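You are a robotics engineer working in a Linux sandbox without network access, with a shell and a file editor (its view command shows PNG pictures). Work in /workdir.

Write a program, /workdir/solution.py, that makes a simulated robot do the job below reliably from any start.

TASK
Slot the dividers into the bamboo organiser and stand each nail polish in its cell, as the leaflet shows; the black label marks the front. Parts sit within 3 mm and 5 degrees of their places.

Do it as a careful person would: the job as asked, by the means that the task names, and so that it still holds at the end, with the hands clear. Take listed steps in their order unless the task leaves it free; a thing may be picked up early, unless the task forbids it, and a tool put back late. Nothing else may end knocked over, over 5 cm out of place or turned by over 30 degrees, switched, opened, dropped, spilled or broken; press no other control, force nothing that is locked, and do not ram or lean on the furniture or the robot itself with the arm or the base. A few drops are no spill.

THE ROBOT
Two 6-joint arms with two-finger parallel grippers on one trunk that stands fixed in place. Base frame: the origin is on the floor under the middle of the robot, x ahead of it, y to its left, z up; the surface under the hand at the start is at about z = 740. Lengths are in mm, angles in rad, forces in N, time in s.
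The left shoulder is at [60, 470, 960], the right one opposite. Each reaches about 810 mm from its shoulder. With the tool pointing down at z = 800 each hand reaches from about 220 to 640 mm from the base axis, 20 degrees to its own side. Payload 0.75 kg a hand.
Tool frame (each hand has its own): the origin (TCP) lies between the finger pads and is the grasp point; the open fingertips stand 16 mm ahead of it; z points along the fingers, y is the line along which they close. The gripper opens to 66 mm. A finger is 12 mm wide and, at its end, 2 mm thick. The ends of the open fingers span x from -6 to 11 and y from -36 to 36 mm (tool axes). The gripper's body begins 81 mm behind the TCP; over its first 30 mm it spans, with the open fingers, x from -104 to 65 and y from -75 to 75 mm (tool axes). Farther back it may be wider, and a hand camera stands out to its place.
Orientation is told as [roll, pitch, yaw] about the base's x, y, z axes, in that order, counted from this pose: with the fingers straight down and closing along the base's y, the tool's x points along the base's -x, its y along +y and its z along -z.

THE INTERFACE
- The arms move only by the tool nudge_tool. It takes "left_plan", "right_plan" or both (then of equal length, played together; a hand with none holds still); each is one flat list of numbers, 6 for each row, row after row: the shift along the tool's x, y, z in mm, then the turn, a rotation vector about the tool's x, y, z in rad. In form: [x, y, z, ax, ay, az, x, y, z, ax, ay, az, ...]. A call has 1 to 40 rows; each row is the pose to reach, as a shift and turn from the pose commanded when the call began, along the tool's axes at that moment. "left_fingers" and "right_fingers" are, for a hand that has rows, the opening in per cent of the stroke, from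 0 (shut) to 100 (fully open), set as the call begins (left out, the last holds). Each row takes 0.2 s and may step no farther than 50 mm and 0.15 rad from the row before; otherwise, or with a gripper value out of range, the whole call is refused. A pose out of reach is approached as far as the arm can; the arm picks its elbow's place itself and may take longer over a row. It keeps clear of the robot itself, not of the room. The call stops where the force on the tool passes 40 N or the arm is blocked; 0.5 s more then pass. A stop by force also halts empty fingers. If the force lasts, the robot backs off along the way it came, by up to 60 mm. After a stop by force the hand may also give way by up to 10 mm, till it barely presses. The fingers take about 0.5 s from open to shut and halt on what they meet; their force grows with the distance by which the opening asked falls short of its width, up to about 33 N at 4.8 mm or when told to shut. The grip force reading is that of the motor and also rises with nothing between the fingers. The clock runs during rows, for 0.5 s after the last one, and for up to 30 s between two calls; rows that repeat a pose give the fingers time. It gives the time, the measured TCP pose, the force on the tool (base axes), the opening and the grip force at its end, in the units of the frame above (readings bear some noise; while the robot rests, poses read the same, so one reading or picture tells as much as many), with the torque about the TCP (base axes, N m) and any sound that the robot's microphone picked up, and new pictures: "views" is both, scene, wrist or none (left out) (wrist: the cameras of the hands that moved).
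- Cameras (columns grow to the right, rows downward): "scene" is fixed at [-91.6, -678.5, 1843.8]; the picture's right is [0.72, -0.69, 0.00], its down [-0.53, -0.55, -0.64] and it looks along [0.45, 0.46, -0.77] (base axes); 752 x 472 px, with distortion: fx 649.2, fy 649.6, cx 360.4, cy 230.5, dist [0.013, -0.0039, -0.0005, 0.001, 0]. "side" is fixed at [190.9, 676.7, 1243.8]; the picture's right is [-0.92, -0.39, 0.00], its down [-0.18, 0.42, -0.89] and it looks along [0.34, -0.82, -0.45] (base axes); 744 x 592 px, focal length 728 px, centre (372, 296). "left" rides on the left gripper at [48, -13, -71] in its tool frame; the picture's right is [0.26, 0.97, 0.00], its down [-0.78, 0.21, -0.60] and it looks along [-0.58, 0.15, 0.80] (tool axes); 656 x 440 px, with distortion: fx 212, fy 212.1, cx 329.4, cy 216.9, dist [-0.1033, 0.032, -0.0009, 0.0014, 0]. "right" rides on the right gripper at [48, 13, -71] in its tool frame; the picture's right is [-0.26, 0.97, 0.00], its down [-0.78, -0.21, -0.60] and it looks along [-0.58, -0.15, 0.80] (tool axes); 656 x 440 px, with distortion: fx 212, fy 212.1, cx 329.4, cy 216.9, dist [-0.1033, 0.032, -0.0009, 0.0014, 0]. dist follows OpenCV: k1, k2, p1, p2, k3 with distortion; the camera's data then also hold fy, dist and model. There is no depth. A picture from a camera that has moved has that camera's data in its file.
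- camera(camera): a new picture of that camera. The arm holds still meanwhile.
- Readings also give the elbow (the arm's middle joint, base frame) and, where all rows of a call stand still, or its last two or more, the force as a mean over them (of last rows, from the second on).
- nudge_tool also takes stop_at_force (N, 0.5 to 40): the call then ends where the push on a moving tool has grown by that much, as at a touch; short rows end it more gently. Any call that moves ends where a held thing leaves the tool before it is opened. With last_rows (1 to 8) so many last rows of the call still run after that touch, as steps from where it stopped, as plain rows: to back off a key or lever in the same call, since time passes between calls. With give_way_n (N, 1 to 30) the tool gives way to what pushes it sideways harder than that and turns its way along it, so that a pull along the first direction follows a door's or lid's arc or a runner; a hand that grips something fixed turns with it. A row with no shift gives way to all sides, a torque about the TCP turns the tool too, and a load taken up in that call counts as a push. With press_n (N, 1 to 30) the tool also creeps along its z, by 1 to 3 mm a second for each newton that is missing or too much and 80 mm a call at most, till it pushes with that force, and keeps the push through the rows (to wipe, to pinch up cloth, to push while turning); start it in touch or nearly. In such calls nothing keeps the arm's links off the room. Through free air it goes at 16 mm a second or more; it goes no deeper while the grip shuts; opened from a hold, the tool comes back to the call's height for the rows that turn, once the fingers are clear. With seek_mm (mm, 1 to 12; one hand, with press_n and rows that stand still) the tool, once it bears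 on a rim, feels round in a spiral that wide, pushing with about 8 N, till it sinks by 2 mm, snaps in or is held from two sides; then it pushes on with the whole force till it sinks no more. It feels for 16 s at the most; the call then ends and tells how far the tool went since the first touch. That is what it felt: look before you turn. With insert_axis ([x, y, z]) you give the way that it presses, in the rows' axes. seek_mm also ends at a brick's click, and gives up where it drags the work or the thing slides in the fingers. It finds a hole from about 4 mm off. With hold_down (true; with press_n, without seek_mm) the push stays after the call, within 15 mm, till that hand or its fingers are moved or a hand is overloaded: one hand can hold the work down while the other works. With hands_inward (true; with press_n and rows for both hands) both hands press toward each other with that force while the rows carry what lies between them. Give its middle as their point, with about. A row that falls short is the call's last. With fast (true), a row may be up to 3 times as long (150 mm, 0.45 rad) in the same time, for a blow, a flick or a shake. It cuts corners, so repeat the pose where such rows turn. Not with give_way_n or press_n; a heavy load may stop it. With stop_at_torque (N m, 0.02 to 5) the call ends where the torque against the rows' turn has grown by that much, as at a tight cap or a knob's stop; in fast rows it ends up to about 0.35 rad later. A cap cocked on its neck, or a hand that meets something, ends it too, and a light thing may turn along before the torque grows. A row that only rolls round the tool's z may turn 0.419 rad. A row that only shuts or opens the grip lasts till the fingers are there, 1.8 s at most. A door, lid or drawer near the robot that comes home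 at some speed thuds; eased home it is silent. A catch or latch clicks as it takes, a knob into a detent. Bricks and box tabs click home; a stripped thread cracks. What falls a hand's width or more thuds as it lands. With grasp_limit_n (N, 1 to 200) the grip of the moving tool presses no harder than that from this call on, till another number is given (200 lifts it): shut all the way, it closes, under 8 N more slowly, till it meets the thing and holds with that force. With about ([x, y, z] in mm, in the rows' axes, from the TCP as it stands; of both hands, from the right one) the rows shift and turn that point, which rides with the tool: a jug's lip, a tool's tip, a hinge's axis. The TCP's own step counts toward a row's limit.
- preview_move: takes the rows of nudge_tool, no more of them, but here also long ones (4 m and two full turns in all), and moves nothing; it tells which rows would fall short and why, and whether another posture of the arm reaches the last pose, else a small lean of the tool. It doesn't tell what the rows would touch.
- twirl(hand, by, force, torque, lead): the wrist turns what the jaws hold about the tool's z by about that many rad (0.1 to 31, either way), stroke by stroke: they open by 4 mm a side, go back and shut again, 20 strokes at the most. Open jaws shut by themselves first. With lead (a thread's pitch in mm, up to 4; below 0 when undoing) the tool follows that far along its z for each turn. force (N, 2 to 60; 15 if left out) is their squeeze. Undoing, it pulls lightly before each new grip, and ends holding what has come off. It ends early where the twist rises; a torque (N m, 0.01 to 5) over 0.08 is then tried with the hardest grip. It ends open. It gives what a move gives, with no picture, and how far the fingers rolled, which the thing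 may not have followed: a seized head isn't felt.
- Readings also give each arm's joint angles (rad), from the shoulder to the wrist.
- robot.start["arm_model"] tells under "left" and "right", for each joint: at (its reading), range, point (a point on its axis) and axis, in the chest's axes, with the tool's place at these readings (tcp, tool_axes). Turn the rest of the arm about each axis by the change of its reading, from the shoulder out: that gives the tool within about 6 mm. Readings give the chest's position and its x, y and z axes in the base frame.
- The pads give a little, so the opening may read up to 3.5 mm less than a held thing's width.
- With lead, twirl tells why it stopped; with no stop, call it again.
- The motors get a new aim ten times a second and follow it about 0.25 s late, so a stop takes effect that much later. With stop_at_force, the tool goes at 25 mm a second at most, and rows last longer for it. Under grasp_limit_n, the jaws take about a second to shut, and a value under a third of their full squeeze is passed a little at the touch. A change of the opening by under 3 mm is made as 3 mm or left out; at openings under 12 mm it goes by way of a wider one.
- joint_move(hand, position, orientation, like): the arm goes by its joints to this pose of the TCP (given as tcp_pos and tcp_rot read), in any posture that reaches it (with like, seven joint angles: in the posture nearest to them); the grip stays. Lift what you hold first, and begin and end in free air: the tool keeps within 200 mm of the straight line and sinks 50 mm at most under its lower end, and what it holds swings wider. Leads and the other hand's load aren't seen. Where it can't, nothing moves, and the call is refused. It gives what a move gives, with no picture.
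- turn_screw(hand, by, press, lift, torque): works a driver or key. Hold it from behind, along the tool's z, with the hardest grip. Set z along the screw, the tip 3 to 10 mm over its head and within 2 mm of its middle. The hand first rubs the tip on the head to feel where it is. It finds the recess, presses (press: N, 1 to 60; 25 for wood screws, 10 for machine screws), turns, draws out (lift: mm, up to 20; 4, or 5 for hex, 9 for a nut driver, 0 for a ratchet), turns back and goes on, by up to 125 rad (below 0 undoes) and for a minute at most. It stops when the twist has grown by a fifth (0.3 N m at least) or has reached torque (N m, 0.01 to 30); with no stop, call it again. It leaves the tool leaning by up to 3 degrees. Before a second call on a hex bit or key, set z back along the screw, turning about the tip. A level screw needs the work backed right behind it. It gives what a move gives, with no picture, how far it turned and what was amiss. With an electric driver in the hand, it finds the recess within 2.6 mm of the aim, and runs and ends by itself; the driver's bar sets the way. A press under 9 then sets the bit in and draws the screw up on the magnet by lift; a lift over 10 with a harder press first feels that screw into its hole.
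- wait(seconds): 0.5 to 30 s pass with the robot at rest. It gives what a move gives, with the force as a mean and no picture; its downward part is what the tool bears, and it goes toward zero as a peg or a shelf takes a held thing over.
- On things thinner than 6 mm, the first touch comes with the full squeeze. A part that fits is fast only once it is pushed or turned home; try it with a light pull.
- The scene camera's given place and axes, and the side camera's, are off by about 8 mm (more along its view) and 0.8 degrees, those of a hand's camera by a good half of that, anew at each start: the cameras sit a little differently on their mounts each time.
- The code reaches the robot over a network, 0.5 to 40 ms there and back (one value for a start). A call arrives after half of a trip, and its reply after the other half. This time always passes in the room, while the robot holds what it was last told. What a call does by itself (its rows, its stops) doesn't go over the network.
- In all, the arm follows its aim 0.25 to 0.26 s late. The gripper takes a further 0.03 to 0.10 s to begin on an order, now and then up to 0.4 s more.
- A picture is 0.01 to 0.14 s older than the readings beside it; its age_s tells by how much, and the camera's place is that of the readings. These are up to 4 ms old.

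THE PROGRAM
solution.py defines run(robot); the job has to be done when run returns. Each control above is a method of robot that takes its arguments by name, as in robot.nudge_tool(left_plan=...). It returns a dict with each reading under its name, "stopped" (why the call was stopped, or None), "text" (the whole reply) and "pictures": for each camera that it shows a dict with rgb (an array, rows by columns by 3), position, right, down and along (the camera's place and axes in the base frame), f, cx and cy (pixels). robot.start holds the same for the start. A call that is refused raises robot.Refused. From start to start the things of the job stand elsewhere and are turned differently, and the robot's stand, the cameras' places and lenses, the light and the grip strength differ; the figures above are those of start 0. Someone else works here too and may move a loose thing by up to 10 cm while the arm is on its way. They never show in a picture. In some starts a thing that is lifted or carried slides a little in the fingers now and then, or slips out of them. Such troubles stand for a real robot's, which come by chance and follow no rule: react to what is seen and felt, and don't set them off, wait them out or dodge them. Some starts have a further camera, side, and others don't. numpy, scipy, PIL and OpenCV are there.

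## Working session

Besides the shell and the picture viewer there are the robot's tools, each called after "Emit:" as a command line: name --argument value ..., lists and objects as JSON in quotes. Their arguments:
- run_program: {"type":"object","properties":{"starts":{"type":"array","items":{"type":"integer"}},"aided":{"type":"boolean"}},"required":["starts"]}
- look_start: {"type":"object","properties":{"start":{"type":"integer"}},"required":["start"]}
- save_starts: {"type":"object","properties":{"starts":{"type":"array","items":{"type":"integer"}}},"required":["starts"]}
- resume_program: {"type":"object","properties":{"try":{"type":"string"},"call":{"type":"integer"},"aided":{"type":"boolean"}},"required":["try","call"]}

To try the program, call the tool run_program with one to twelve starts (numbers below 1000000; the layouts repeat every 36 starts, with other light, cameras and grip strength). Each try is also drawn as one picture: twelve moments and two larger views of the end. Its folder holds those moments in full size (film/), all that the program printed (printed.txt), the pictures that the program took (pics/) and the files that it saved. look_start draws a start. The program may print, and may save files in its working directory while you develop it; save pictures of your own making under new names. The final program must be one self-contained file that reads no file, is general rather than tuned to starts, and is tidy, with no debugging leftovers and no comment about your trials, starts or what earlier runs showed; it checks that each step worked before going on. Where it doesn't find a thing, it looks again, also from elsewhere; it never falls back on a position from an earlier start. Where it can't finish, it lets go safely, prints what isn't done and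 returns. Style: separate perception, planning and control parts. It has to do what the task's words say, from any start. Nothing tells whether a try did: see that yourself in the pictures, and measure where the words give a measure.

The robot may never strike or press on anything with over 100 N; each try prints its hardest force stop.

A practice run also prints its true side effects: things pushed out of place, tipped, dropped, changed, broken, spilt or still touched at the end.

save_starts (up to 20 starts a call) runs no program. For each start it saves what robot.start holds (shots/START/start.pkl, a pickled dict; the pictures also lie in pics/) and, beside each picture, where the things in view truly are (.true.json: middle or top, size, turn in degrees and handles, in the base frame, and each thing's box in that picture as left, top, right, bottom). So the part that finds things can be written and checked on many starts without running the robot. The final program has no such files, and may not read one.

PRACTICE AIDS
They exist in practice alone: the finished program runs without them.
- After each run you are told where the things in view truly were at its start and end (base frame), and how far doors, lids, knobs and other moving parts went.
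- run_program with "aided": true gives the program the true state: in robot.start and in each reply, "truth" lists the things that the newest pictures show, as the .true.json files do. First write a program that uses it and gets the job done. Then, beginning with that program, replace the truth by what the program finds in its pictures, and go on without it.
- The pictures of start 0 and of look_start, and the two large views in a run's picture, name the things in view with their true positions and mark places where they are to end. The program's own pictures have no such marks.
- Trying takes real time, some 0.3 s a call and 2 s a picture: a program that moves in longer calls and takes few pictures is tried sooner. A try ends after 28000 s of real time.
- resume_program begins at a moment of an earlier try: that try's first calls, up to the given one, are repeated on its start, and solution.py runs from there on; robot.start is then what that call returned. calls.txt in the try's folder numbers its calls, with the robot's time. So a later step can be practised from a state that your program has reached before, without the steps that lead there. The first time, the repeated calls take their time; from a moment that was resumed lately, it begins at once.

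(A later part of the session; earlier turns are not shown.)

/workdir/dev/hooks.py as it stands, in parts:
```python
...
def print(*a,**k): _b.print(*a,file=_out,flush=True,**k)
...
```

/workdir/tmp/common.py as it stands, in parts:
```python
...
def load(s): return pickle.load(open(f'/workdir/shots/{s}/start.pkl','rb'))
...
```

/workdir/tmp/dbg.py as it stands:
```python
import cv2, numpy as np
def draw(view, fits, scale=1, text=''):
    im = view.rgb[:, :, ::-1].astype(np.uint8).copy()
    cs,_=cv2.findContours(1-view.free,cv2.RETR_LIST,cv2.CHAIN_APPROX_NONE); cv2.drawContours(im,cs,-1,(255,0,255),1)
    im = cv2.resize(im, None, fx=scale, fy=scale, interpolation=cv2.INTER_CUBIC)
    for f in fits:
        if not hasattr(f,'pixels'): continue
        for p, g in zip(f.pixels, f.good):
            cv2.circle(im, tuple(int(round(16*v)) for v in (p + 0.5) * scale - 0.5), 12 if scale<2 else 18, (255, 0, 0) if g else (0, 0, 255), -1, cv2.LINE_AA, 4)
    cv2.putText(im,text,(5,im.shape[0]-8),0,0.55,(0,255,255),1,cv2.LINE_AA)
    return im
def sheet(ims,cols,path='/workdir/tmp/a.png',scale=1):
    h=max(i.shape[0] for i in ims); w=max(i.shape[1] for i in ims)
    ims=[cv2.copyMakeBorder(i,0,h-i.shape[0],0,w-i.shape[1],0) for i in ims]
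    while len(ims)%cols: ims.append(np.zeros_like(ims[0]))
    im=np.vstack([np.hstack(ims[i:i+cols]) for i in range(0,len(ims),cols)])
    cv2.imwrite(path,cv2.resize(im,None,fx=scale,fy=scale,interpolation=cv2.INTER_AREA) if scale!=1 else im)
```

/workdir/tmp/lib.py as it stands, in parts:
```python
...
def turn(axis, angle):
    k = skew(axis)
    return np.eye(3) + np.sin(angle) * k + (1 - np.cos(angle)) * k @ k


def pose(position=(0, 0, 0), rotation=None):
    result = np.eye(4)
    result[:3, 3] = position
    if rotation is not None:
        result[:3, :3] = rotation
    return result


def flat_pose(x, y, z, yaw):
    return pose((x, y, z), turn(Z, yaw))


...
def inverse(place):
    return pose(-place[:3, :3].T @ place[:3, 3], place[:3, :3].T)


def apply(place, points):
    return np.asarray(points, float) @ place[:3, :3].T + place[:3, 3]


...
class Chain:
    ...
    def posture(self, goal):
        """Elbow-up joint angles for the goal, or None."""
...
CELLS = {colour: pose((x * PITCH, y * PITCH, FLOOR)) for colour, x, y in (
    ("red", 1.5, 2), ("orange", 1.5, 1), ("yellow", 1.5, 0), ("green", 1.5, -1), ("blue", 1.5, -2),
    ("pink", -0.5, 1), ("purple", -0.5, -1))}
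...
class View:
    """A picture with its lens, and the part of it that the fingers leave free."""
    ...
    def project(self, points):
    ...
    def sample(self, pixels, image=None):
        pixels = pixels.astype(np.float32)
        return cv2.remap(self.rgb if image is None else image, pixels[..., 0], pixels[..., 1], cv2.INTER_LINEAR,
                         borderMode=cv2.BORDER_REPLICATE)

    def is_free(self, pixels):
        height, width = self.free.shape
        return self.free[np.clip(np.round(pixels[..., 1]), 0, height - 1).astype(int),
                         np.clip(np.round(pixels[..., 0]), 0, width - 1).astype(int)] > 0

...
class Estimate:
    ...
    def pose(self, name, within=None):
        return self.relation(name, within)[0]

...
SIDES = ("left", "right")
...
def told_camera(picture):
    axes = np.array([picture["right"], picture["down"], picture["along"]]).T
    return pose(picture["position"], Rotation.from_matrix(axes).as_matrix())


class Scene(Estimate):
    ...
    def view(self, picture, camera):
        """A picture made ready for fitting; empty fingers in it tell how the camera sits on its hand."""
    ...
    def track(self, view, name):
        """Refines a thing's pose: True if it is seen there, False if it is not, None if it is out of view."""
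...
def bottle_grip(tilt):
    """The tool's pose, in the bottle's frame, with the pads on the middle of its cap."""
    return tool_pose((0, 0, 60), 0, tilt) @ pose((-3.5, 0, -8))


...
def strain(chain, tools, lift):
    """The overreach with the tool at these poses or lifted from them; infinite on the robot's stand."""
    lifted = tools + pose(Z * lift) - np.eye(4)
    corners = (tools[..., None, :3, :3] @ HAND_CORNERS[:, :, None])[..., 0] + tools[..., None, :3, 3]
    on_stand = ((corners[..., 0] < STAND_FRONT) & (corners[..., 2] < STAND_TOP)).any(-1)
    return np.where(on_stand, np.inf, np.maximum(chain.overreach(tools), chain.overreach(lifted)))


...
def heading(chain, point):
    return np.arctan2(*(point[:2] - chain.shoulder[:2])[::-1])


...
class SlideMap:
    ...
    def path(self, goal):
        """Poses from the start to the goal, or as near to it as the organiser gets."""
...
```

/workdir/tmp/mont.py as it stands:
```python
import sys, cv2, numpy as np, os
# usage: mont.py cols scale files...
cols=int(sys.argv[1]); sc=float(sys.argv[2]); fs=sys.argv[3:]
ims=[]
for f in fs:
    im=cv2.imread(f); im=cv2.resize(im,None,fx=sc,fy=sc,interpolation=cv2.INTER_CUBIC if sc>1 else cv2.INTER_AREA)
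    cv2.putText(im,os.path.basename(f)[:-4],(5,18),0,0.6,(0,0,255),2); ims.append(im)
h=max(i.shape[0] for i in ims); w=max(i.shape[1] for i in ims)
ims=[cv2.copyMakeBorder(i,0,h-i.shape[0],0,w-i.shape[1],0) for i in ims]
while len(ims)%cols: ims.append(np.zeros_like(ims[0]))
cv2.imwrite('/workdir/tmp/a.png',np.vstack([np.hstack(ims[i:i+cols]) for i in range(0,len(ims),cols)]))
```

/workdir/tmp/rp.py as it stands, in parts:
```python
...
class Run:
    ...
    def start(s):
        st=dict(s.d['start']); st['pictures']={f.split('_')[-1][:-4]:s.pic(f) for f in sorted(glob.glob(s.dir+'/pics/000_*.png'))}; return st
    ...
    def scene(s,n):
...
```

View /workdir/tmp/a.png

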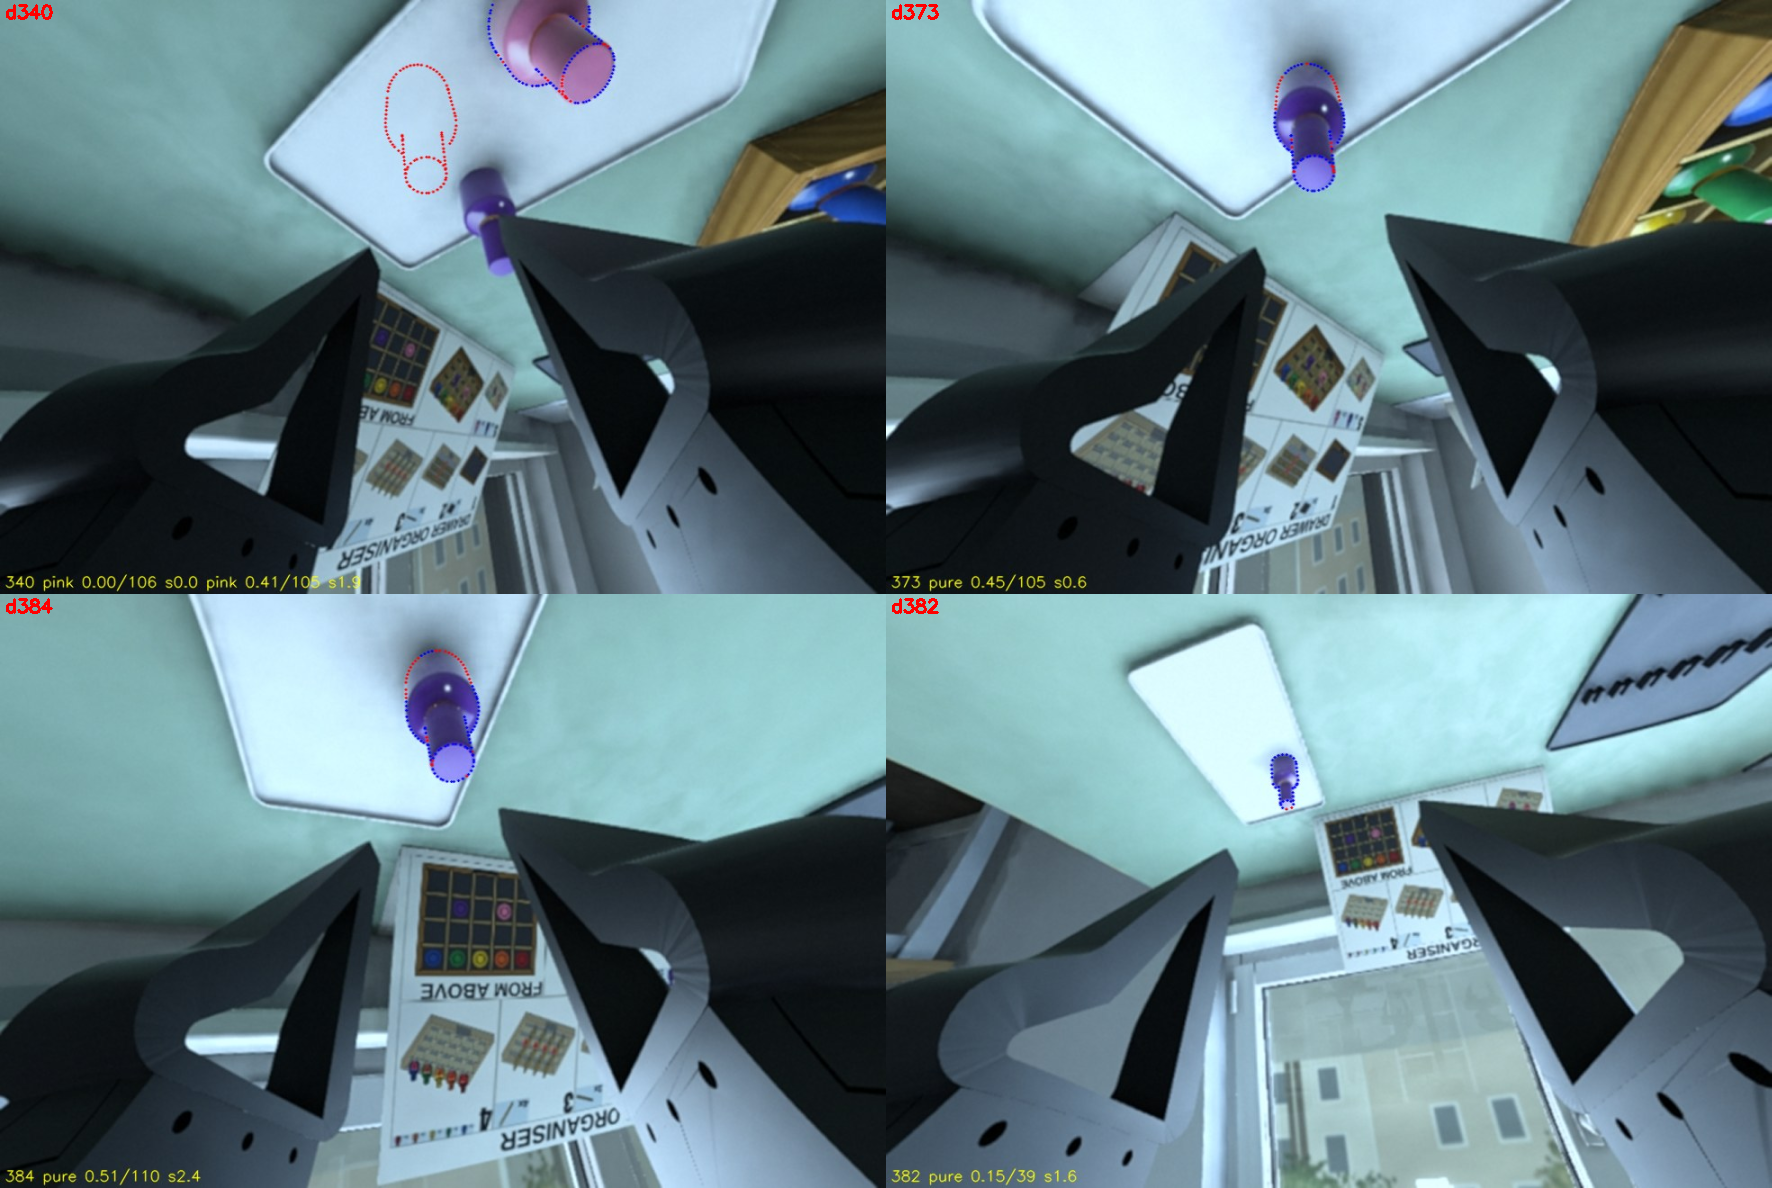

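```bash
cd /workdir && python - <<'E'
import pickle,glob,numpy as np
np.set_printoptions(precision=1,suppress=True,linewidth=200)
for d in sorted(glob.glob('runs/0[012]*')):
    try: D=pickle.load(open(d+'/log.pkl','rb')); L=D['log']; T0=D['start']['truth']
    except Exception as e: continue
    first=next((i for i,(k,kw,o) in enumerate(L) if kw.get('left_fingers')==0 or kw.get('right_fingers')==0),len(L))
    mv=set()
    for i,(k,kw,o) in enumerate(L[:first]):
        for t in o.get('truth') or []:
            c=[np.linalg.norm(np.subtract(t['centre'],u['centre'])) for u in T0 if u['name']==t['name']]
            if c and min(c)>4: mv.add((t['name'],tuple(t['centre'])))
    print(d,first,mv)
L=pickle.load(open('runs/023_start66/log.pkl','rb'))['log']
for i in (53,56,len(L)): print(i,[(t['centre'],t['yaw'],t['tilt'],t['foot_top_z']) for t in L[i-1][2]['truth'] if 'divider' in t['name']])
E
ls runs/023_start66/pics | tail -12 | tr '\n' ' '; cd runs/023_start66/pics; python ../../../tmp/mont.py 2 1.4 $(ls *_left.png | sed -n '12,15p')
```

```text
runs/006_start4 4 set()
runs/007_start4 11 set()
runs/008_start4 12 set()
runs/009_start4 13 set()
runs/015_start4 11 set()
runs/016_start1 36 set()
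runs/016_start4 13 set()
runs/017_start1 22 set()
runs/018_start1 16 set()
runs/018_start3 13 set()
runs/019_start3 7 set()
runs/020_start2 17 set()
runs/021_start0 16 set()
runs/021_start2 13 set()
runs/021_start26 13 set()
runs/021_start5 13 set()
runs/021_start6 13 set()
runs/022_start36 16 set()
runs/022_start45 13 set()
runs/022_start53 13 set()
runs/022_start62 13 set()
runs/023_start43 16 set()
runs/023_start47 13 set()
runs/023_start49 19 set()
runs/023_start51 19 set()
runs/023_start66 13 set()
53 [([567.0, 423.0, 765.0], -5.0, 0, [745.0, 785.0]), ([562.0, 357.0, 765.0], -5.0, 0, [745.0, 785.0]), ([372.0, -19.0, 766.0], -100.0, 0, [746.0, 786.0]), ([570.0, 456.0, 765.0], -5.0, 0, [745.0, 785.0]), ([564.0, 390.0, 765.0], -5.0, 0, [745.0, 785.0]), ([559.0, 325.0, 765.0], -5.0, 0, [745.0, 785.0]), ([553.0, 259.0, 765.0], -5.0, 0, [745.0, 785.0]), ([562.0, 357.0, 749.0], -95.0, 0, [740.0, 758.0])]
56 [([567.0, 423.0, 765.0], -5.0, 0, [745.0, 785.0]), ([563.0, 372.0, 767.0], -5.0, 60, [755.0, 779.0]), ([372.0, -19.0, 766.0], -100.0, 0, [746.0, 786.0]), ([570.0, 456.0, 765.0], -5.0, 0, [745.0, 785.0]), ([565.0, 392.0, 765.0], -5.0, 6, [745.0, 785.0]), ([559.0, 325.0, 765.0], -5.0, 0, [745.0, 785.0]), ([553.0, 259.0, 765.0], -5.0, 0, [745.0, 785.0]), ([562.0, 357.0, 749.0], -95.0, 0, [740.0, 758.0])]
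95 [([567.0, 423.0, 765.0], -5.0, 0, [745.0, 785.0]), ([563.0, 372.0, 767.0], -5.0, 60, [755.0, 779.0]), ([372.0, -19.0, 766.0], -100.0, 0, [746.0, 786.0]), ([570.0, 456.0, 765.0], -5.0, 0, [745.0, 785.0]), ([565.0, 392.0, 765.0], -5.0, 6, [745.0, 785.0]), ([559.0, 325.0, 765.0], -5.0, 0, [745.0, 785.0]), ([553.0, 259.0, 765.0], -5.0, 0, [745.0, 785.0])]
106_left.json 106_left.png 109_left.json 109_left.png 111_left.json 111_left.png 114_left.json 114_left.png 116_left.json 116_left.png 119_left.json 119_left.png 
```

View /workdir/tmp/a.png

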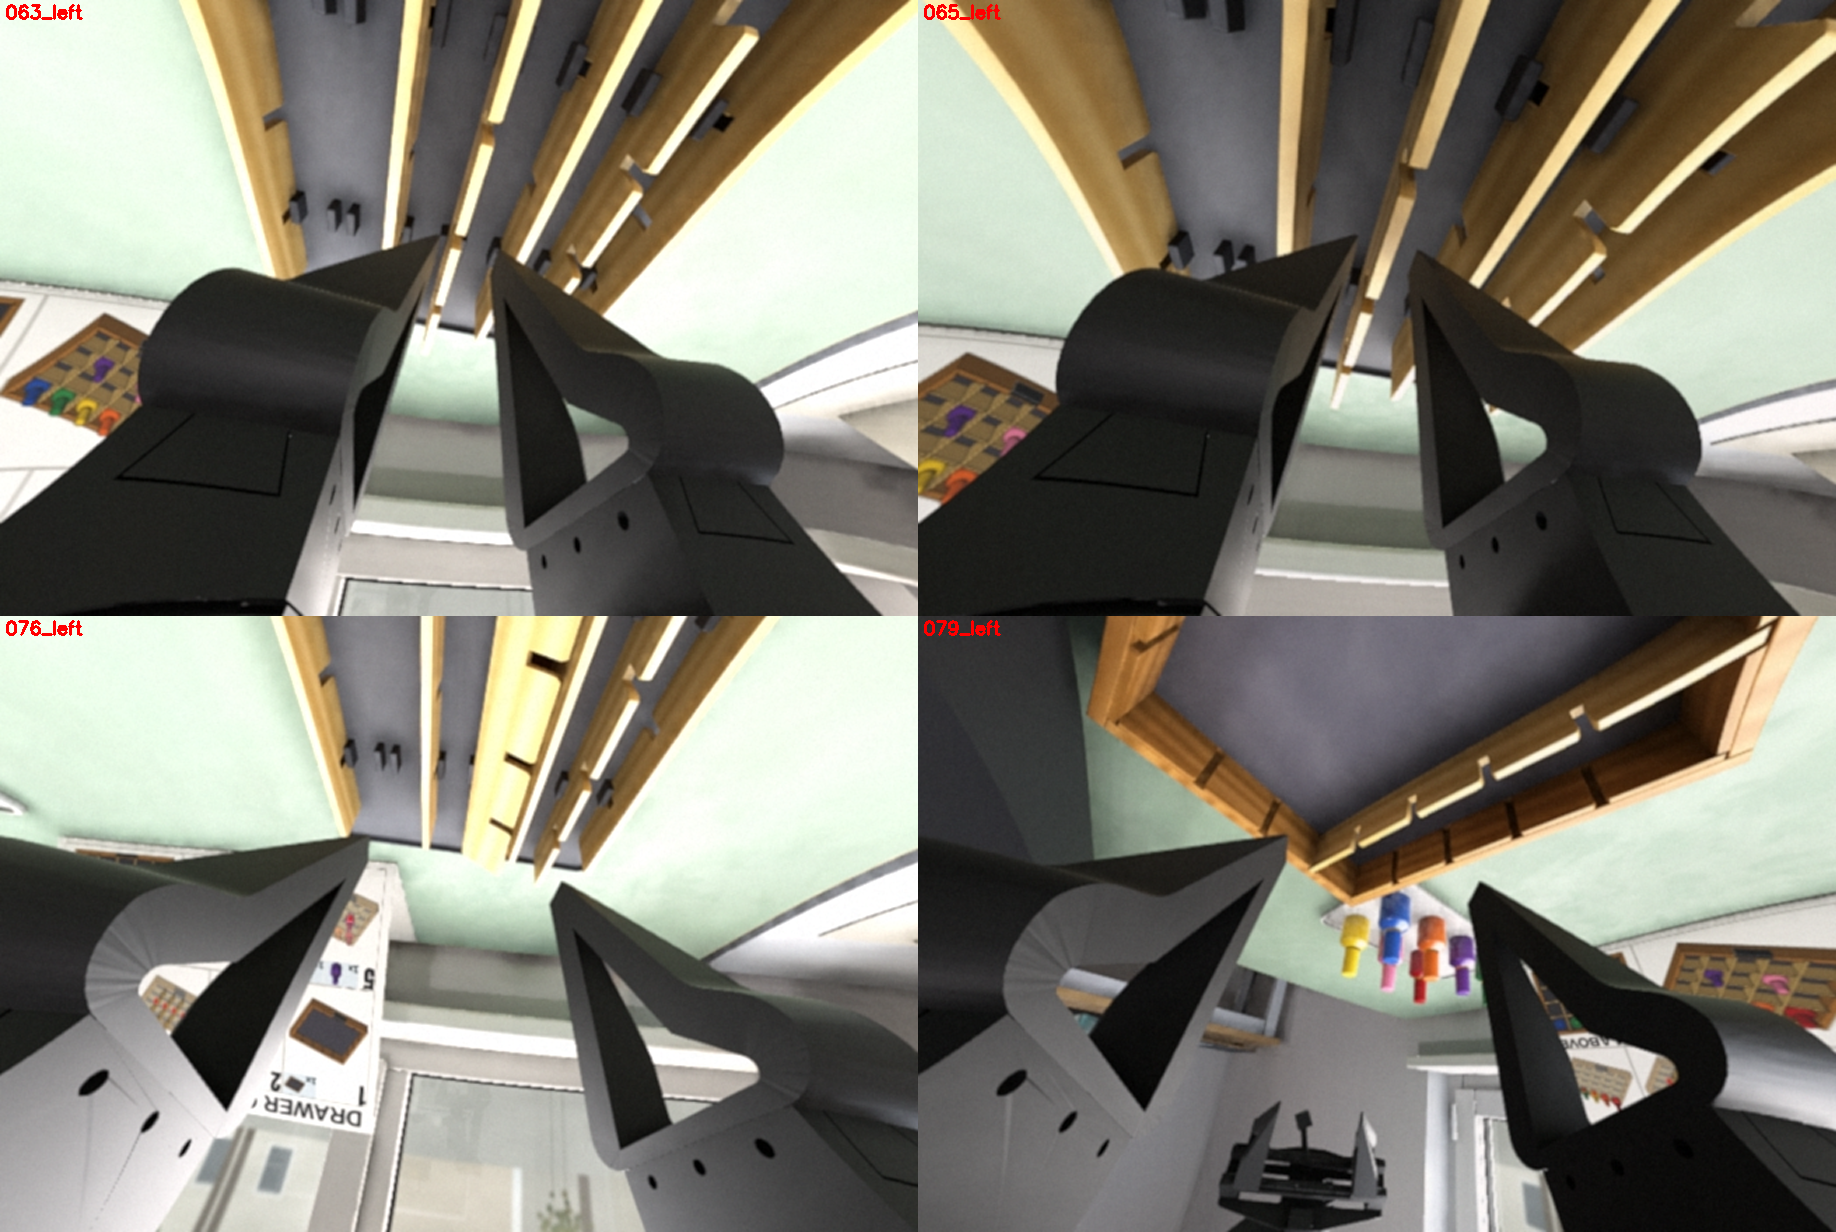

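```bash
cd /workdir && ls shots/0 shots/0/pics; python tmp/mont.py 3 0.85 shots/{0,2,13,30,20,9}/pics/000_scene.png; python - <<'E'
import json,glob,collections
c=collections.Counter()
for f in glob.glob('/workdir/shots/*/pics/*.true.json'):
    T=json.load(open(f)); T=T if isinstance(T,list) else T.get('things',T)
    for t in T: c[t['name']]+=1
print(c)
E
```

```text
shots/0:
pics
start.pkl

shots/0/pics:
000_left.json
000_left.png
000_left.true.json
000_right.json
000_right.png
000_right.true.json
000_scene.json
000_scene.png
000_scene.true.json
000_side.json
000_side.png
000_side.true.json
Counter({'nail polish bottle': 1008, 'short divider': 576, 'long divider': 432, 'bamboo organiser': 128, 'divider tray': 68, 'white tray': 40, 'mirror leaflet': 12})
```

View /workdir/tmp/a.png

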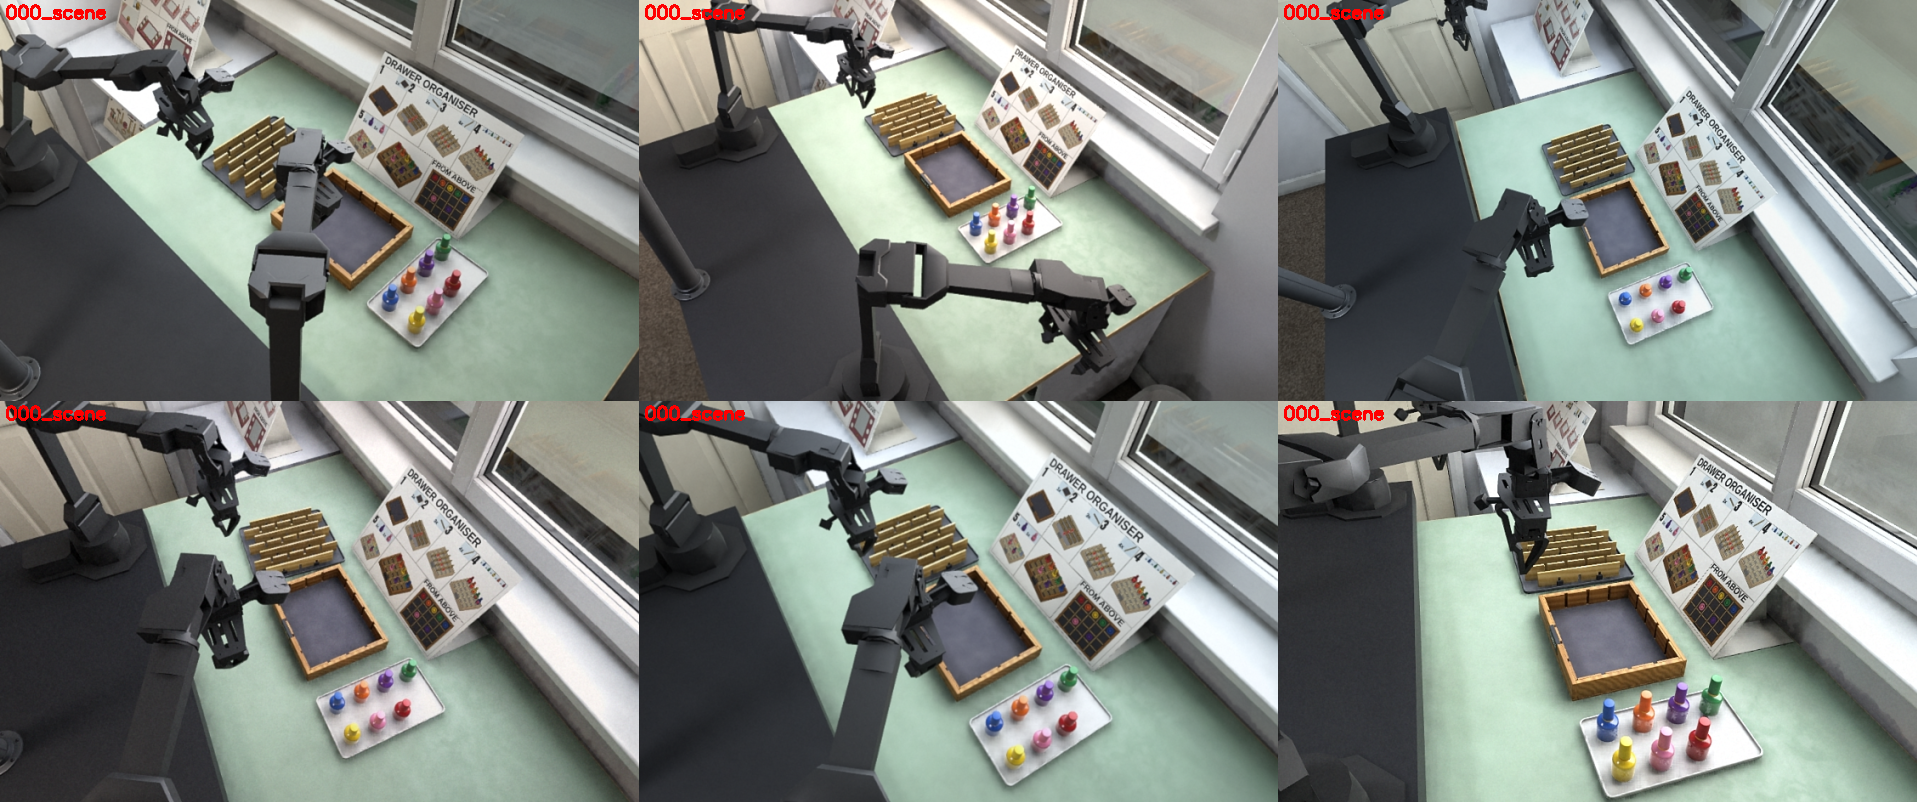

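```bash
cd /workdir/tmp && cat > t17.py <<'E'
from rp import *
r=Run('023_start66'); print(r.order[:30])
ims=[]
for n in (51,59):
    if n not in r.looks: n=min((m for m in r.order if r.looks[m][1]=='left'),key=lambda m:abs(m-n))
    sc,v=r.scene(n); sc.track(v,'rack'); P=sc.pose('rack',v.camera)
    im=cv2.resize((255*(v.rgb[:,:,::-1]/255)**0.6).astype(np.uint8),None,fx=3,fy=3,interpolation=cv2.INTER_CUBIC)
    def line(a,b,c=(0,0,255)):
        p=v.project(apply(P,np.linspace(a,b,12))); cv2.polylines(im,[(((p+.5)*3-.5)*16).astype(np.int32)],False,c,1,cv2.LINE_AA,4)
    PX,PL,PT,PH=map(float,sys.argv[1:5])
    for i in range(7):
        for x in (-PX,PX):
            for s in (-1,1):
                y0=(i-3)*33+s*3; y1=y0+s*PT
                c=[(x-PL/2,y0,PH),(x+PL/2,y0,PH),(x+PL/2,y1,PH),(x-PL/2,y1,PH)]
                for a,b in zip(c,c[1:]+c[:1]): line(a,b)
                line((x-PL/2,y0,PH),(x-PL/2,y0,5),(0,255,0))
    c=[(-140,-120,5),(140,-120,5),(140,120,5),(-140,120,5)]
    for a,b in zip(c,c[1:]+c[:1]): line(a,b,(255,0,0))
    ims.append(im[:800,400:1700])
sheet(ims,1)
E
python t17.py 60 12 4 18; python - <<'E'
import sys,pickle; sys.path.insert(0,'/workdir/tmp')
from lib import *
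np.set_printoptions(precision=2,suppress=True,linewidth=200)
out=[]
for s in range(36):
    st=pickle.load(open(f'/workdir/shots/{s}/start.pkl','rb')); sc=Scene(st)
    for side in SIDES:
        v=sc.view(st['pictures'][side],side); m=cv2.erode(1-v.free,np.ones((25,25),np.uint8))>0
        p=v.rgb[m]; p=p[(p.min(1)>20)]; l=np.log(p); f=np.exp(np.median(l-l.mean(1,keepdims=True),axis=0)); out.append(np.r_[f,len(p)/1000])
out=np.array(out); print(np.percentile(out,[0,5,25,50,75,95,100],axis=0)); print(out[np.argsort(out[:,0]/out[:,2])][[0,1,2,3,4,-5,-4,-3,-2,-1]])
E
```

```text
[4, 5, 7, 8, 10, 11, 19, 20, 23, 25, 32, 33, 38, 39, 42, 43, 47, 48, 50, 52, 61, 63, 65, 67, 69, 71, 73, 75, 77, 79]
[[ 0.85  0.98  0.96 38.21]
 [ 0.92  0.99  0.99 48.96]
 [ 0.96  0.99  1.01 69.07]
 [ 0.98  1.    1.02 74.74]
 [ 0.99  1.01  1.04 78.01]
 [ 1.01  1.02  1.08 83.48]
 [ 1.05  1.02  1.16 92.58]]
[[ 0.85  1.02  1.16 62.51]
 [ 0.89  1.01  1.1  74.59]
 [ 0.91  0.99  1.11 76.17]
 [ 0.92  1.    1.08 65.79]
 [ 0.93  1.    1.07 82.12]
 [ 1.01  1.    0.99 43.76]
 [ 1.    1.01  0.98 81.27]
 [ 1.02  1.01  0.96 73.52]
 [ 1.03  1.01  0.96 66.86]
 [ 1.05  0.99  0.96 70.08]]
```

View /workdir/tmp/a.png

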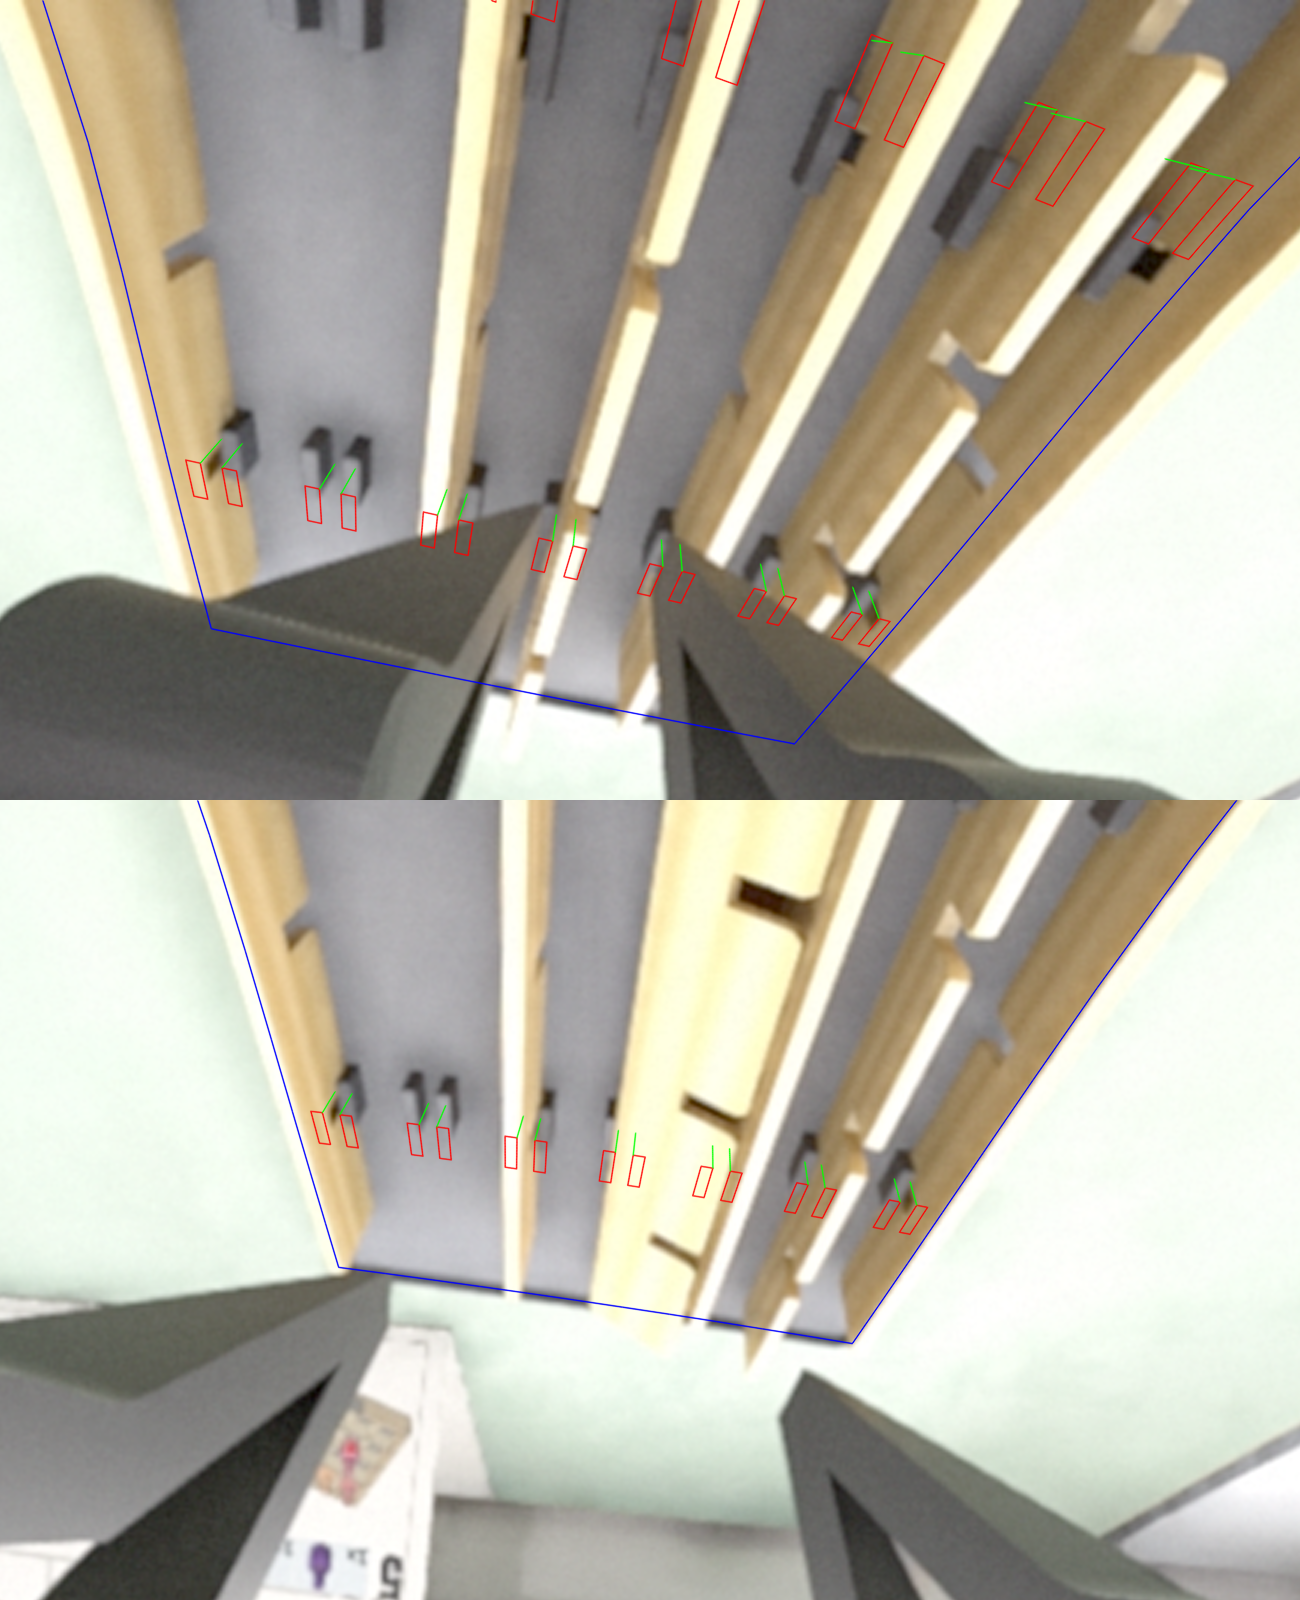

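```bash
cd /workdir/tmp
python - <<'E'
import sys,pickle,json,glob; sys.path.insert(0,'/workdir/tmp')
from lib import *
np.set_printoptions(precision=1,suppress=True,linewidth=200)
for s in range(0,36,2):
    st=pickle.load(open(f'/workdir/shots/{s}/start.pkl','rb'))
    T=json.load(open(f'/workdir/shots/{s}/pics/000_scene.true.json')); T=T if isinstance(T,list) else T['things']
    ry=np.mean([t['centre'][1] for t in T if 'divider' in t['name'] and 'tray' not in t['name']]); by=np.mean([t['centre'][1] for t in T if 'bottle' in t['name']])
    g=np.stack(np.meshgrid(np.arange(100,900,5.),np.arange(-1100,1100,5.),[740.],indexing='ij'),-1)[:,:,0]; M=0
    for cam in ('scene','left','right'):
        p=st['pictures'][cam]; v=View(p,cam); px=v.project(apply(inverse(told_camera(p)),g)); c=cv2.cvtColor(v.sample(px)/255,cv2.COLOR_RGB2HSV)
        m=((c[...,0]>85)&(c[...,0]<175)&(c[...,1]>0.08)&(c[...,2]>0.25)&v.is_free(px)); m=cv2.morphologyEx(m.astype(np.uint8),cv2.MORPH_OPEN,np.ones((7,7)))>0
        if cam=='scene': M=m
    band=M[30:60].mean(0)>0.3; ys=g[0,band,1]
    print(s,'rack y %.0f tray y %.0f table y %.0f..%.0f  beyond: left %.0f right %.0f'%(ry,by,ys.min(),ys.max(),ys.max()-ry,by-ys.min()))
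E
cat > t18.py <<'E'
# true final offsets of the bottles (aided runs)
import pickle,glob,sys,numpy as np
sys.path.insert(0,'/workdir/tmp')
from lib import *
np.set_printoptions(precision=1,suppress=True,linewidth=200)
for name in sys.argv[1:]:
  for d in sorted(glob.glob('/workdir/runs/%s*'%name)):
    L=pickle.load(open(d+'/log.pkl','rb'))['log']; T=L[-1][2].get('truth')
    if not T: continue
    o=[t for t in T if 'organiser' in t['name']]
    if not o: continue
    O=flat_pose(*o[0]['centre'][:2],740,np.radians(o[0]['yaw']+90))
    B=apply(inverse(O),[t['centre'] for t in T if 'bottle' in t['name']])
    e=np.array([min((b-apply(c,Z*39) for b in B),key=np.linalg.norm) for c in CELLS.values()])
    print(d[14:],np.linalg.norm(e,axis=1),'mean',e.mean(0)); print('    ',[l.split(None,1)[1].strip() for l in open(d+'/dbg.txt') if l.startswith('      do ')])
E
python t18.py 021 022 023
```

```text
0 rack y 170 tray y -395 table y -545..495  beyond: left 325 right 150
2 rack y 355 tray y -195 table y -580..720  beyond: left 365 right 385
4 rack y 274 tray y -295 table y -360..375  beyond: left 101 right 65
6 rack y 266 tray y -295 table y -350..615  beyond: left 349 right 55
8 rack y 268 tray y -295 table y -675..390  beyond: left 122 right 380
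021_start0 [465.5 415.7 366.1 317.1 268.8 449.7 360.6] mean [ 122.6 -354.    -1. ]
     []
021_start26 [197.  173.5 163.1 168.2 187.6 271.5 268.2] mean [192.   -8.8  -1. ]
     []
021_start5 [0.7 1.6 0.6 1.7 1.8 0.7 1.7] mean [ 0.9 -0.1  0. ]
     ['red [1.2 0.8 0.3]', 'orange [1.6 0.4 0.2]', 'yellow [-0.3 -0.5  0.2]', 'green [ 0.5 -0.3  0.2]', 'blue [ 0.4 -0.5  0.1]', 'pink [-0.4  0.   0.2]', 'purple [-0.  -0.8  0. ]']
022_start36 [0.8 1.9 0.8 0.5 1.3 1.5 1.5] mean [-0.1 -0.3  0. ]
     []
022_start45 [1.1 1.5 0.5 1.1 0.5 1.1 1.5] mean [-0.5  0.4  0. ]
     ['red [-0.7  0.9  0.2]', 'orange [-0.2 -0.1  0.1]', 'yellow [ 1.1 -1.1  0.1]', 'green [0.3 1.  0. ]', 'blue [0.5 0.1 0.1]', 'pink [ 0.3 -0.1  0.1]', 'purple [-0.7 -0.4  0. ]']
022_start53 [1.3 1.4 0.6 0.5 1.9 1.5 0.8] mean [ 0.5 -0.4  0. ]
     ['red [ 1.7 -0.1  0.1]', 'orange [1.5 0.1 0. ]', 'yellow [ 0.9 -0.1  0.1]', 'green [ 0.2 -0.3  0. ]', 'blue [ 0.5 -0.7  0.1]', 'pink [1.7 0.7 0.1]', 'purple [ 1.5 -0.3 -0. ]']
022_start62 [206.5 183.3 172.5 176.4 194.1 281.3 276.8] mean [201.2 -12.2  -1. ]
     []
023_start43 [  1.6   0.9   1.1   0.8   0.8   1.1 101.5] mean [14.3  0.5  0. ]
     []
023_start66 [244.4 198.2 155.1 118.4  95.8 262.1 208.4] mean [ 122.4 -123.9   -1. ]
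     []Traceback (most recent call last):
  File "<stdin>", line 14, in <module>
    return umr_minimum(a, axis, None, out, keepdims, initial, where)
ValueError: zero-size array to reduction operation minimum which has no identity
```

```bash
cd /workdir/tmp && python - <<'E'
from rp import *
r=Run('023_start47')
for k,kw,o in r.d['log']:
    for s in SIDES:
        if kw.get(s+'_fingers')==0: print(s,o[s+'_tcp_pos'],o[s+'_tcp_rot'],o[s+'_joint angles'])
sc,v=r.scene(4); c=sc.chains['right']; print(c.points,c.axes,c.low,c.high,c.lowest_elbow,c.forearm)
for p in ((300,-330),(380,-420),(400,-250),(500,-300)):
  for tilt in (-50,0,20,40,60,75):
    for a in (0,0.8,1.57):
        t=pose((*p,745),turn(Z,heading(c,np.array(p))+a))@bottle_grip(np.radians(tilt)); print(p,tilt,a,c.posture(t),'%.0f'%strain(c,t,30),end=' | ')
    print()
E
```

```text
left [516.7, 140.7, 784.2] [0.005, -0.18, -0.049] [0.663, 0.852, 0.0, 1.176, -0.129, 0.976, 0.679]
right [515.2, -113.6, 783.5] [-0.027, -0.222, 0.061] [0.717, 0.897, 0.0, 1.093, -0.183, 0.998, 0.747]
left [553.9, 257.5, 770.6] [0.007, -0.171, -0.088] [0.429, 0.785, 0.0, 1.36, -0.086, 0.841, 0.393]
left [556.1, 323.3, 770.5] [0.011, -0.167, -0.084] [0.305, 0.726, 0.0, 1.478, -0.066, 0.778, 0.265]
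left [557.5, 389.6, 769.8] [0.012, -0.166, -0.087] [0.169, 0.689, 0.0, 1.555, -0.037, 0.735, 0.106]
left [526.0, 226.0, 770.2] [0.012, -0.162, -0.086] [0.513, 0.759, 0.0, 1.412, -0.106, 0.831, 0.494]
left [530.0, 292.1, 772.5] [0.004, -0.183, -0.084] [0.384, 0.677, 0.0, 1.571, -0.086, 0.723, 0.36]
left [530.8, 357.5, 770.0] [0.013, -0.178, -0.093] [0.251, 0.634, 0.0, 1.665, -0.065, 0.67, 0.208]
left [536.5, 424.6, 770.6] [0.016, -0.272, -0.086] [0.105, 0.585, 0.0, 1.782, -0.044, 0.504, 0.056]
right [587.9, -283.4, 811.5] [-0.07, -0.506, 1.136] [0.218, 0.691, 0.0, 1.471, 0.571, 0.682, -1.297]
right [526.1, -208.3, 814.1] [-0.073, -0.356, 1.133] [0.45, 0.62, 0.0, 1.55, 0.265, 0.665, -0.853]
right [461.5, -282.5, 814.0] [-0.068, -0.363, 0.96] [0.375, 0.384, 0.0, 1.99, 0.325, 0.449, -0.845]
right [654.6, -207.8, 815.8] [-0.073, -0.452, 0.784] [0.384, 0.948, 0.0, 0.934, 0.14, 0.82, -0.456]
right [461.1, -206.0, 814.5] [-0.056, -0.361, 0.965] [0.545, 0.464, 0.0, 1.838, 0.195, 0.496, -0.569]
right [525.7, -282.5, 813.6] [-0.059, -0.342, 1.134] [0.3, 0.555, 0.0, 1.669, 0.342, 0.67, -1.068]
right [588.9, -208.4, 811.5] [-0.061, -0.339, 1.124] [0.4, 0.81, 0.0, 1.189, 0.232, 0.859, -0.841]
left [305.4, 126.9, 783.1] [0.01, -0.177, -0.124] [1.018, 0.489, 0.0, 1.892, -0.23, 0.672, 1.07]
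right [282.7, -123.9, 783.5] [0.016, -0.215, 0.002] [1.086, 0.461, 0.0, 1.95, -0.305, 0.639, 1.319]
[[  59.8 -470.   911.9]
 [  59.8 -470.   960. ]
 [ 151.4 -352.2 1227. ]
 [ 273.9 -194.7 1240.6]
 [ 335.2 -115.9 1247.4]
 [ 334.3 -117.  1142.7]] [[ 0.    0.    1.  ]
 [-0.79  0.61  0.  ]
 [-0.79  0.61  0.  ]
 [ 0.61  0.79  0.07]
 [-0.79  0.61  0.  ]
 [-0.01 -0.01 -1.  ]] [-3.05 -1.82  0.03 -3.05 -1.83 -3.05] [3.05 1.22 3.11 3.05 2.2  3.05] [297.59  70.69] 300.06047723750623
(300, -330) -50 0 [ 0.53  0.68  1.71  0.    1.62 -0.  ] -129 | (300, -330) -50 0.8 [ 0.82  0.61  1.86 -0.39  1.48 -0.31] -155 | (300, -330) -50 1.57 [ 1.05  0.46  2.21 -0.81  1.16 -0.44] inf | 
(300, -330) 0 0 [ 0.53  0.13  2.35 -0.    0.66 -0.  ] -282 | (300, -330) 0 0.8 [ 0.54  0.13  2.36 -0.    0.66 -0.79] -282 | (300, -330) 0 1.57 [ 0.54  0.12  2.37 -0.    0.66 -1.56] -282 | 
(300, -330) 20 0 [ 0.53 -0.    2.61 -0.    0.18 -0.  ] -271 | (300, -330) 20 0.8 [ 0.32  0.06  2.52  0.7   0.46 -1.62] -271 | (300, -330) 20 1.57 [ 0.29  0.18  2.34  0.5   0.77 -2.19] -271 | 
(300, -330) 40 0 None -236 | (300, -330) 40 0.8 [ 0.06  0.15  2.63  1.43  0.67 -2.57] -236 | (300, -330) 40 1.57 [ 0.09  0.33  2.27  0.75  1.02 -2.57] -235 | 
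(300, -330) 60 0 None inf | (300, -330) 60 0.8 None -181 | (300, -330) 60 1.57 [-0.04  0.55  2.17  0.86  1.3  -2.77] -177 | 
(300, -330) 75 0 None inf | (300, -330) 75 0.8 None -132 | (300, -330) 75 1.57 [-0.1   0.72  2.08  0.9   1.51 -2.87] -126 | 
(380, -420) -50 0 [ 0.15  0.79  1.48  0.    1.75 -0.  ] -90 | (380, -420) -50 0.8 [ 0.41  0.71  1.65 -0.41  1.58 -0.37] -119 | (380, -420) -50 1.57 [ 0.62  0.53  2.05 -0.83  1.2  -0.54] -185 | 
(380, -420) 0 0 [ 0.15  0.24  2.18 -0.    0.73 -0.  ] -261 | (380, -420) 0 0.8 [ 0.16  0.24  2.18 -0.    0.72 -0.79] -262 | (380, -420) 0 1.57 [ 0.17  0.23  2.19 -0.    0.72 -1.56] -265 | 
(380, -420) 20 0 [ 0.15  0.11  2.45 -0.    0.23 -0.  ] -271 | (380, -420) 20 0.8 [-0.02  0.16  2.36  0.63  0.5  -1.51] -271 | (380, -420) 20 1.57 [-0.05  0.28  2.17  0.47  0.82 -2.12] -256 | 
(380, -420) 40 0 [ 0.15  0.12  2.69  0.   -0.37 -0.  ] -236 | (380, -420) 40 0.8 [-0.23  0.23  2.48  1.4   0.65 -2.44] -236 | (380, -420) 40 1.57 [-0.23  0.41  2.11  0.75  1.06 -2.48] -218 | 
(380, -420) 60 0 None -181 | (380, -420) 60 0.8 [-0.41  0.44  2.52  1.66  1.02 -2.92] -181 | (380, -420) 60 1.57 [-0.35  0.61  2.01  0.89  1.34 -2.68] -161 | 
(380, -420) 75 0 None -132 | (380, -420) 75 0.8 None -132 | (380, -420) 75 1.57 [-0.4   0.77  1.93  0.97  1.55 -2.77] -112 | 
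(400, -250) -50 0 [ 0.57  1.06  0.92  0.    2.04 -0.  ] -15 | (400, -250) -50 0.8 [ 0.79  0.92  1.2  -0.44  1.78 -0.5 ] -49 | (400, -250) -50 1.57 [ 0.95  0.67  1.73 -0.84  1.28 -0.71] -132 | 
(400, -250) 0 0 [ 0.57  0.43  1.84 -0.    0.87 -0.  ] -182 | (400, -250) 0 0.8 [ 0.58  0.43  1.85 -0.    0.86 -0.79] -183 | (400, -250) 0 1.57 [ 0.58  0.43  1.86 -0.    0.86 -1.56] -186 | 
(400, -250) 20 0 [ 0.57  0.29  2.15 -0.    0.36 -0.  ] -251 | (400, -250) 20 0.8 [ 0.44  0.35  2.05  0.51  0.59 -1.34] -230 | (400, -250) 20 1.57 [ 0.41  0.46  1.84  0.43  0.94 -2.01] -182 | 
(400, -250) 40 0 [ 0.57  0.27  2.4   0.   -0.22 -0.  ] -236 | (400, -250) 40 0.8 [ 0.28  0.37  2.19  1.28  0.64 -2.19] -229 | (400, -250) 40 1.57 [ 0.26  0.58  1.78  0.73  1.16 -2.32] -157 | 
(400, -250) 60 0 [ 0.57  0.43  2.55  0.   -0.88 -0.  ] -181 | (400, -250) 60 0.8 [ 0.15  0.52  2.25  1.68  0.96 -2.71] -181 | (400, -250) 60 1.57 [ 0.16  0.75  1.69  0.93  1.42 -2.5 ] -113 | 
(400, -250) 75 0 [ 0.57  0.66  2.57  0.   -1.39 -0.  ] -132 | (400, -250) 75 0.8 [ 0.08  0.68  2.23  1.78  1.25 -2.92] -132 | (400, -250) 75 1.57 [ 0.12  0.89  1.6   1.05  1.62 -2.57] -72 | 
(500, -300) -50 0 None 49 | (500, -300) -50 0.8 None 13 | (500, -300) -50 1.57 [ 0.7   0.83  1.4  -0.83  1.37 -0.87] -78 | 
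(500, -300) 0 0 [ 0.37  0.61  1.52  0.    1.01 -0.  ] -117 | (500, -300) 0 0.8 [ 0.37  0.61  1.52 -0.    1.01 -0.79] -118 | (500, -300) 0 1.57 [ 0.38  0.6   1.54 -0.    1.   -1.56] -120 | 
(500, -300) 20 0 [ 0.37  0.45  1.87 -0.    0.48 -0.  ] -189 | (500, -300) 20 0.8 [ 0.25  0.5   1.76  0.43  0.7  -1.22] -166 | (500, -300) 20 1.57 [ 0.23  0.64  1.52  0.39  1.07 -1.92] -117 | 
(500, -300) 40 0 [ 0.37  0.4   2.14  0.   -0.09 -0.  ] -222 | (500, -300) 40 0.8 [ 0.13  0.5   1.93  1.14  0.66 -1.97] -186 | (500, -300) 40 1.57 [ 0.1   0.74  1.46  0.71  1.26 -2.18] -98 | 
(500, -300) 60 0 [ 0.37  0.5   2.31  0.   -0.71 -0.  ] -181 | (500, -300) 60 0.8 [ 0.02  0.61  2.01  1.64  0.92 -2.53] -161 | (500, -300) 60 1.57 [ 0.01  0.9   1.36  0.95  1.49 -2.33] -62 | 
(500, -300) 75 0 [ 0.37  0.66  2.34  0.   -1.17 -0.  ] -132 | (500, -300) 75 0.8 [-0.04  0.75  2.    1.81  1.19 -2.75] -120 | (500, -300) 75 1.57 [-0.03  1.04  1.26  1.11  1.68 -2.38] -27 | 
```

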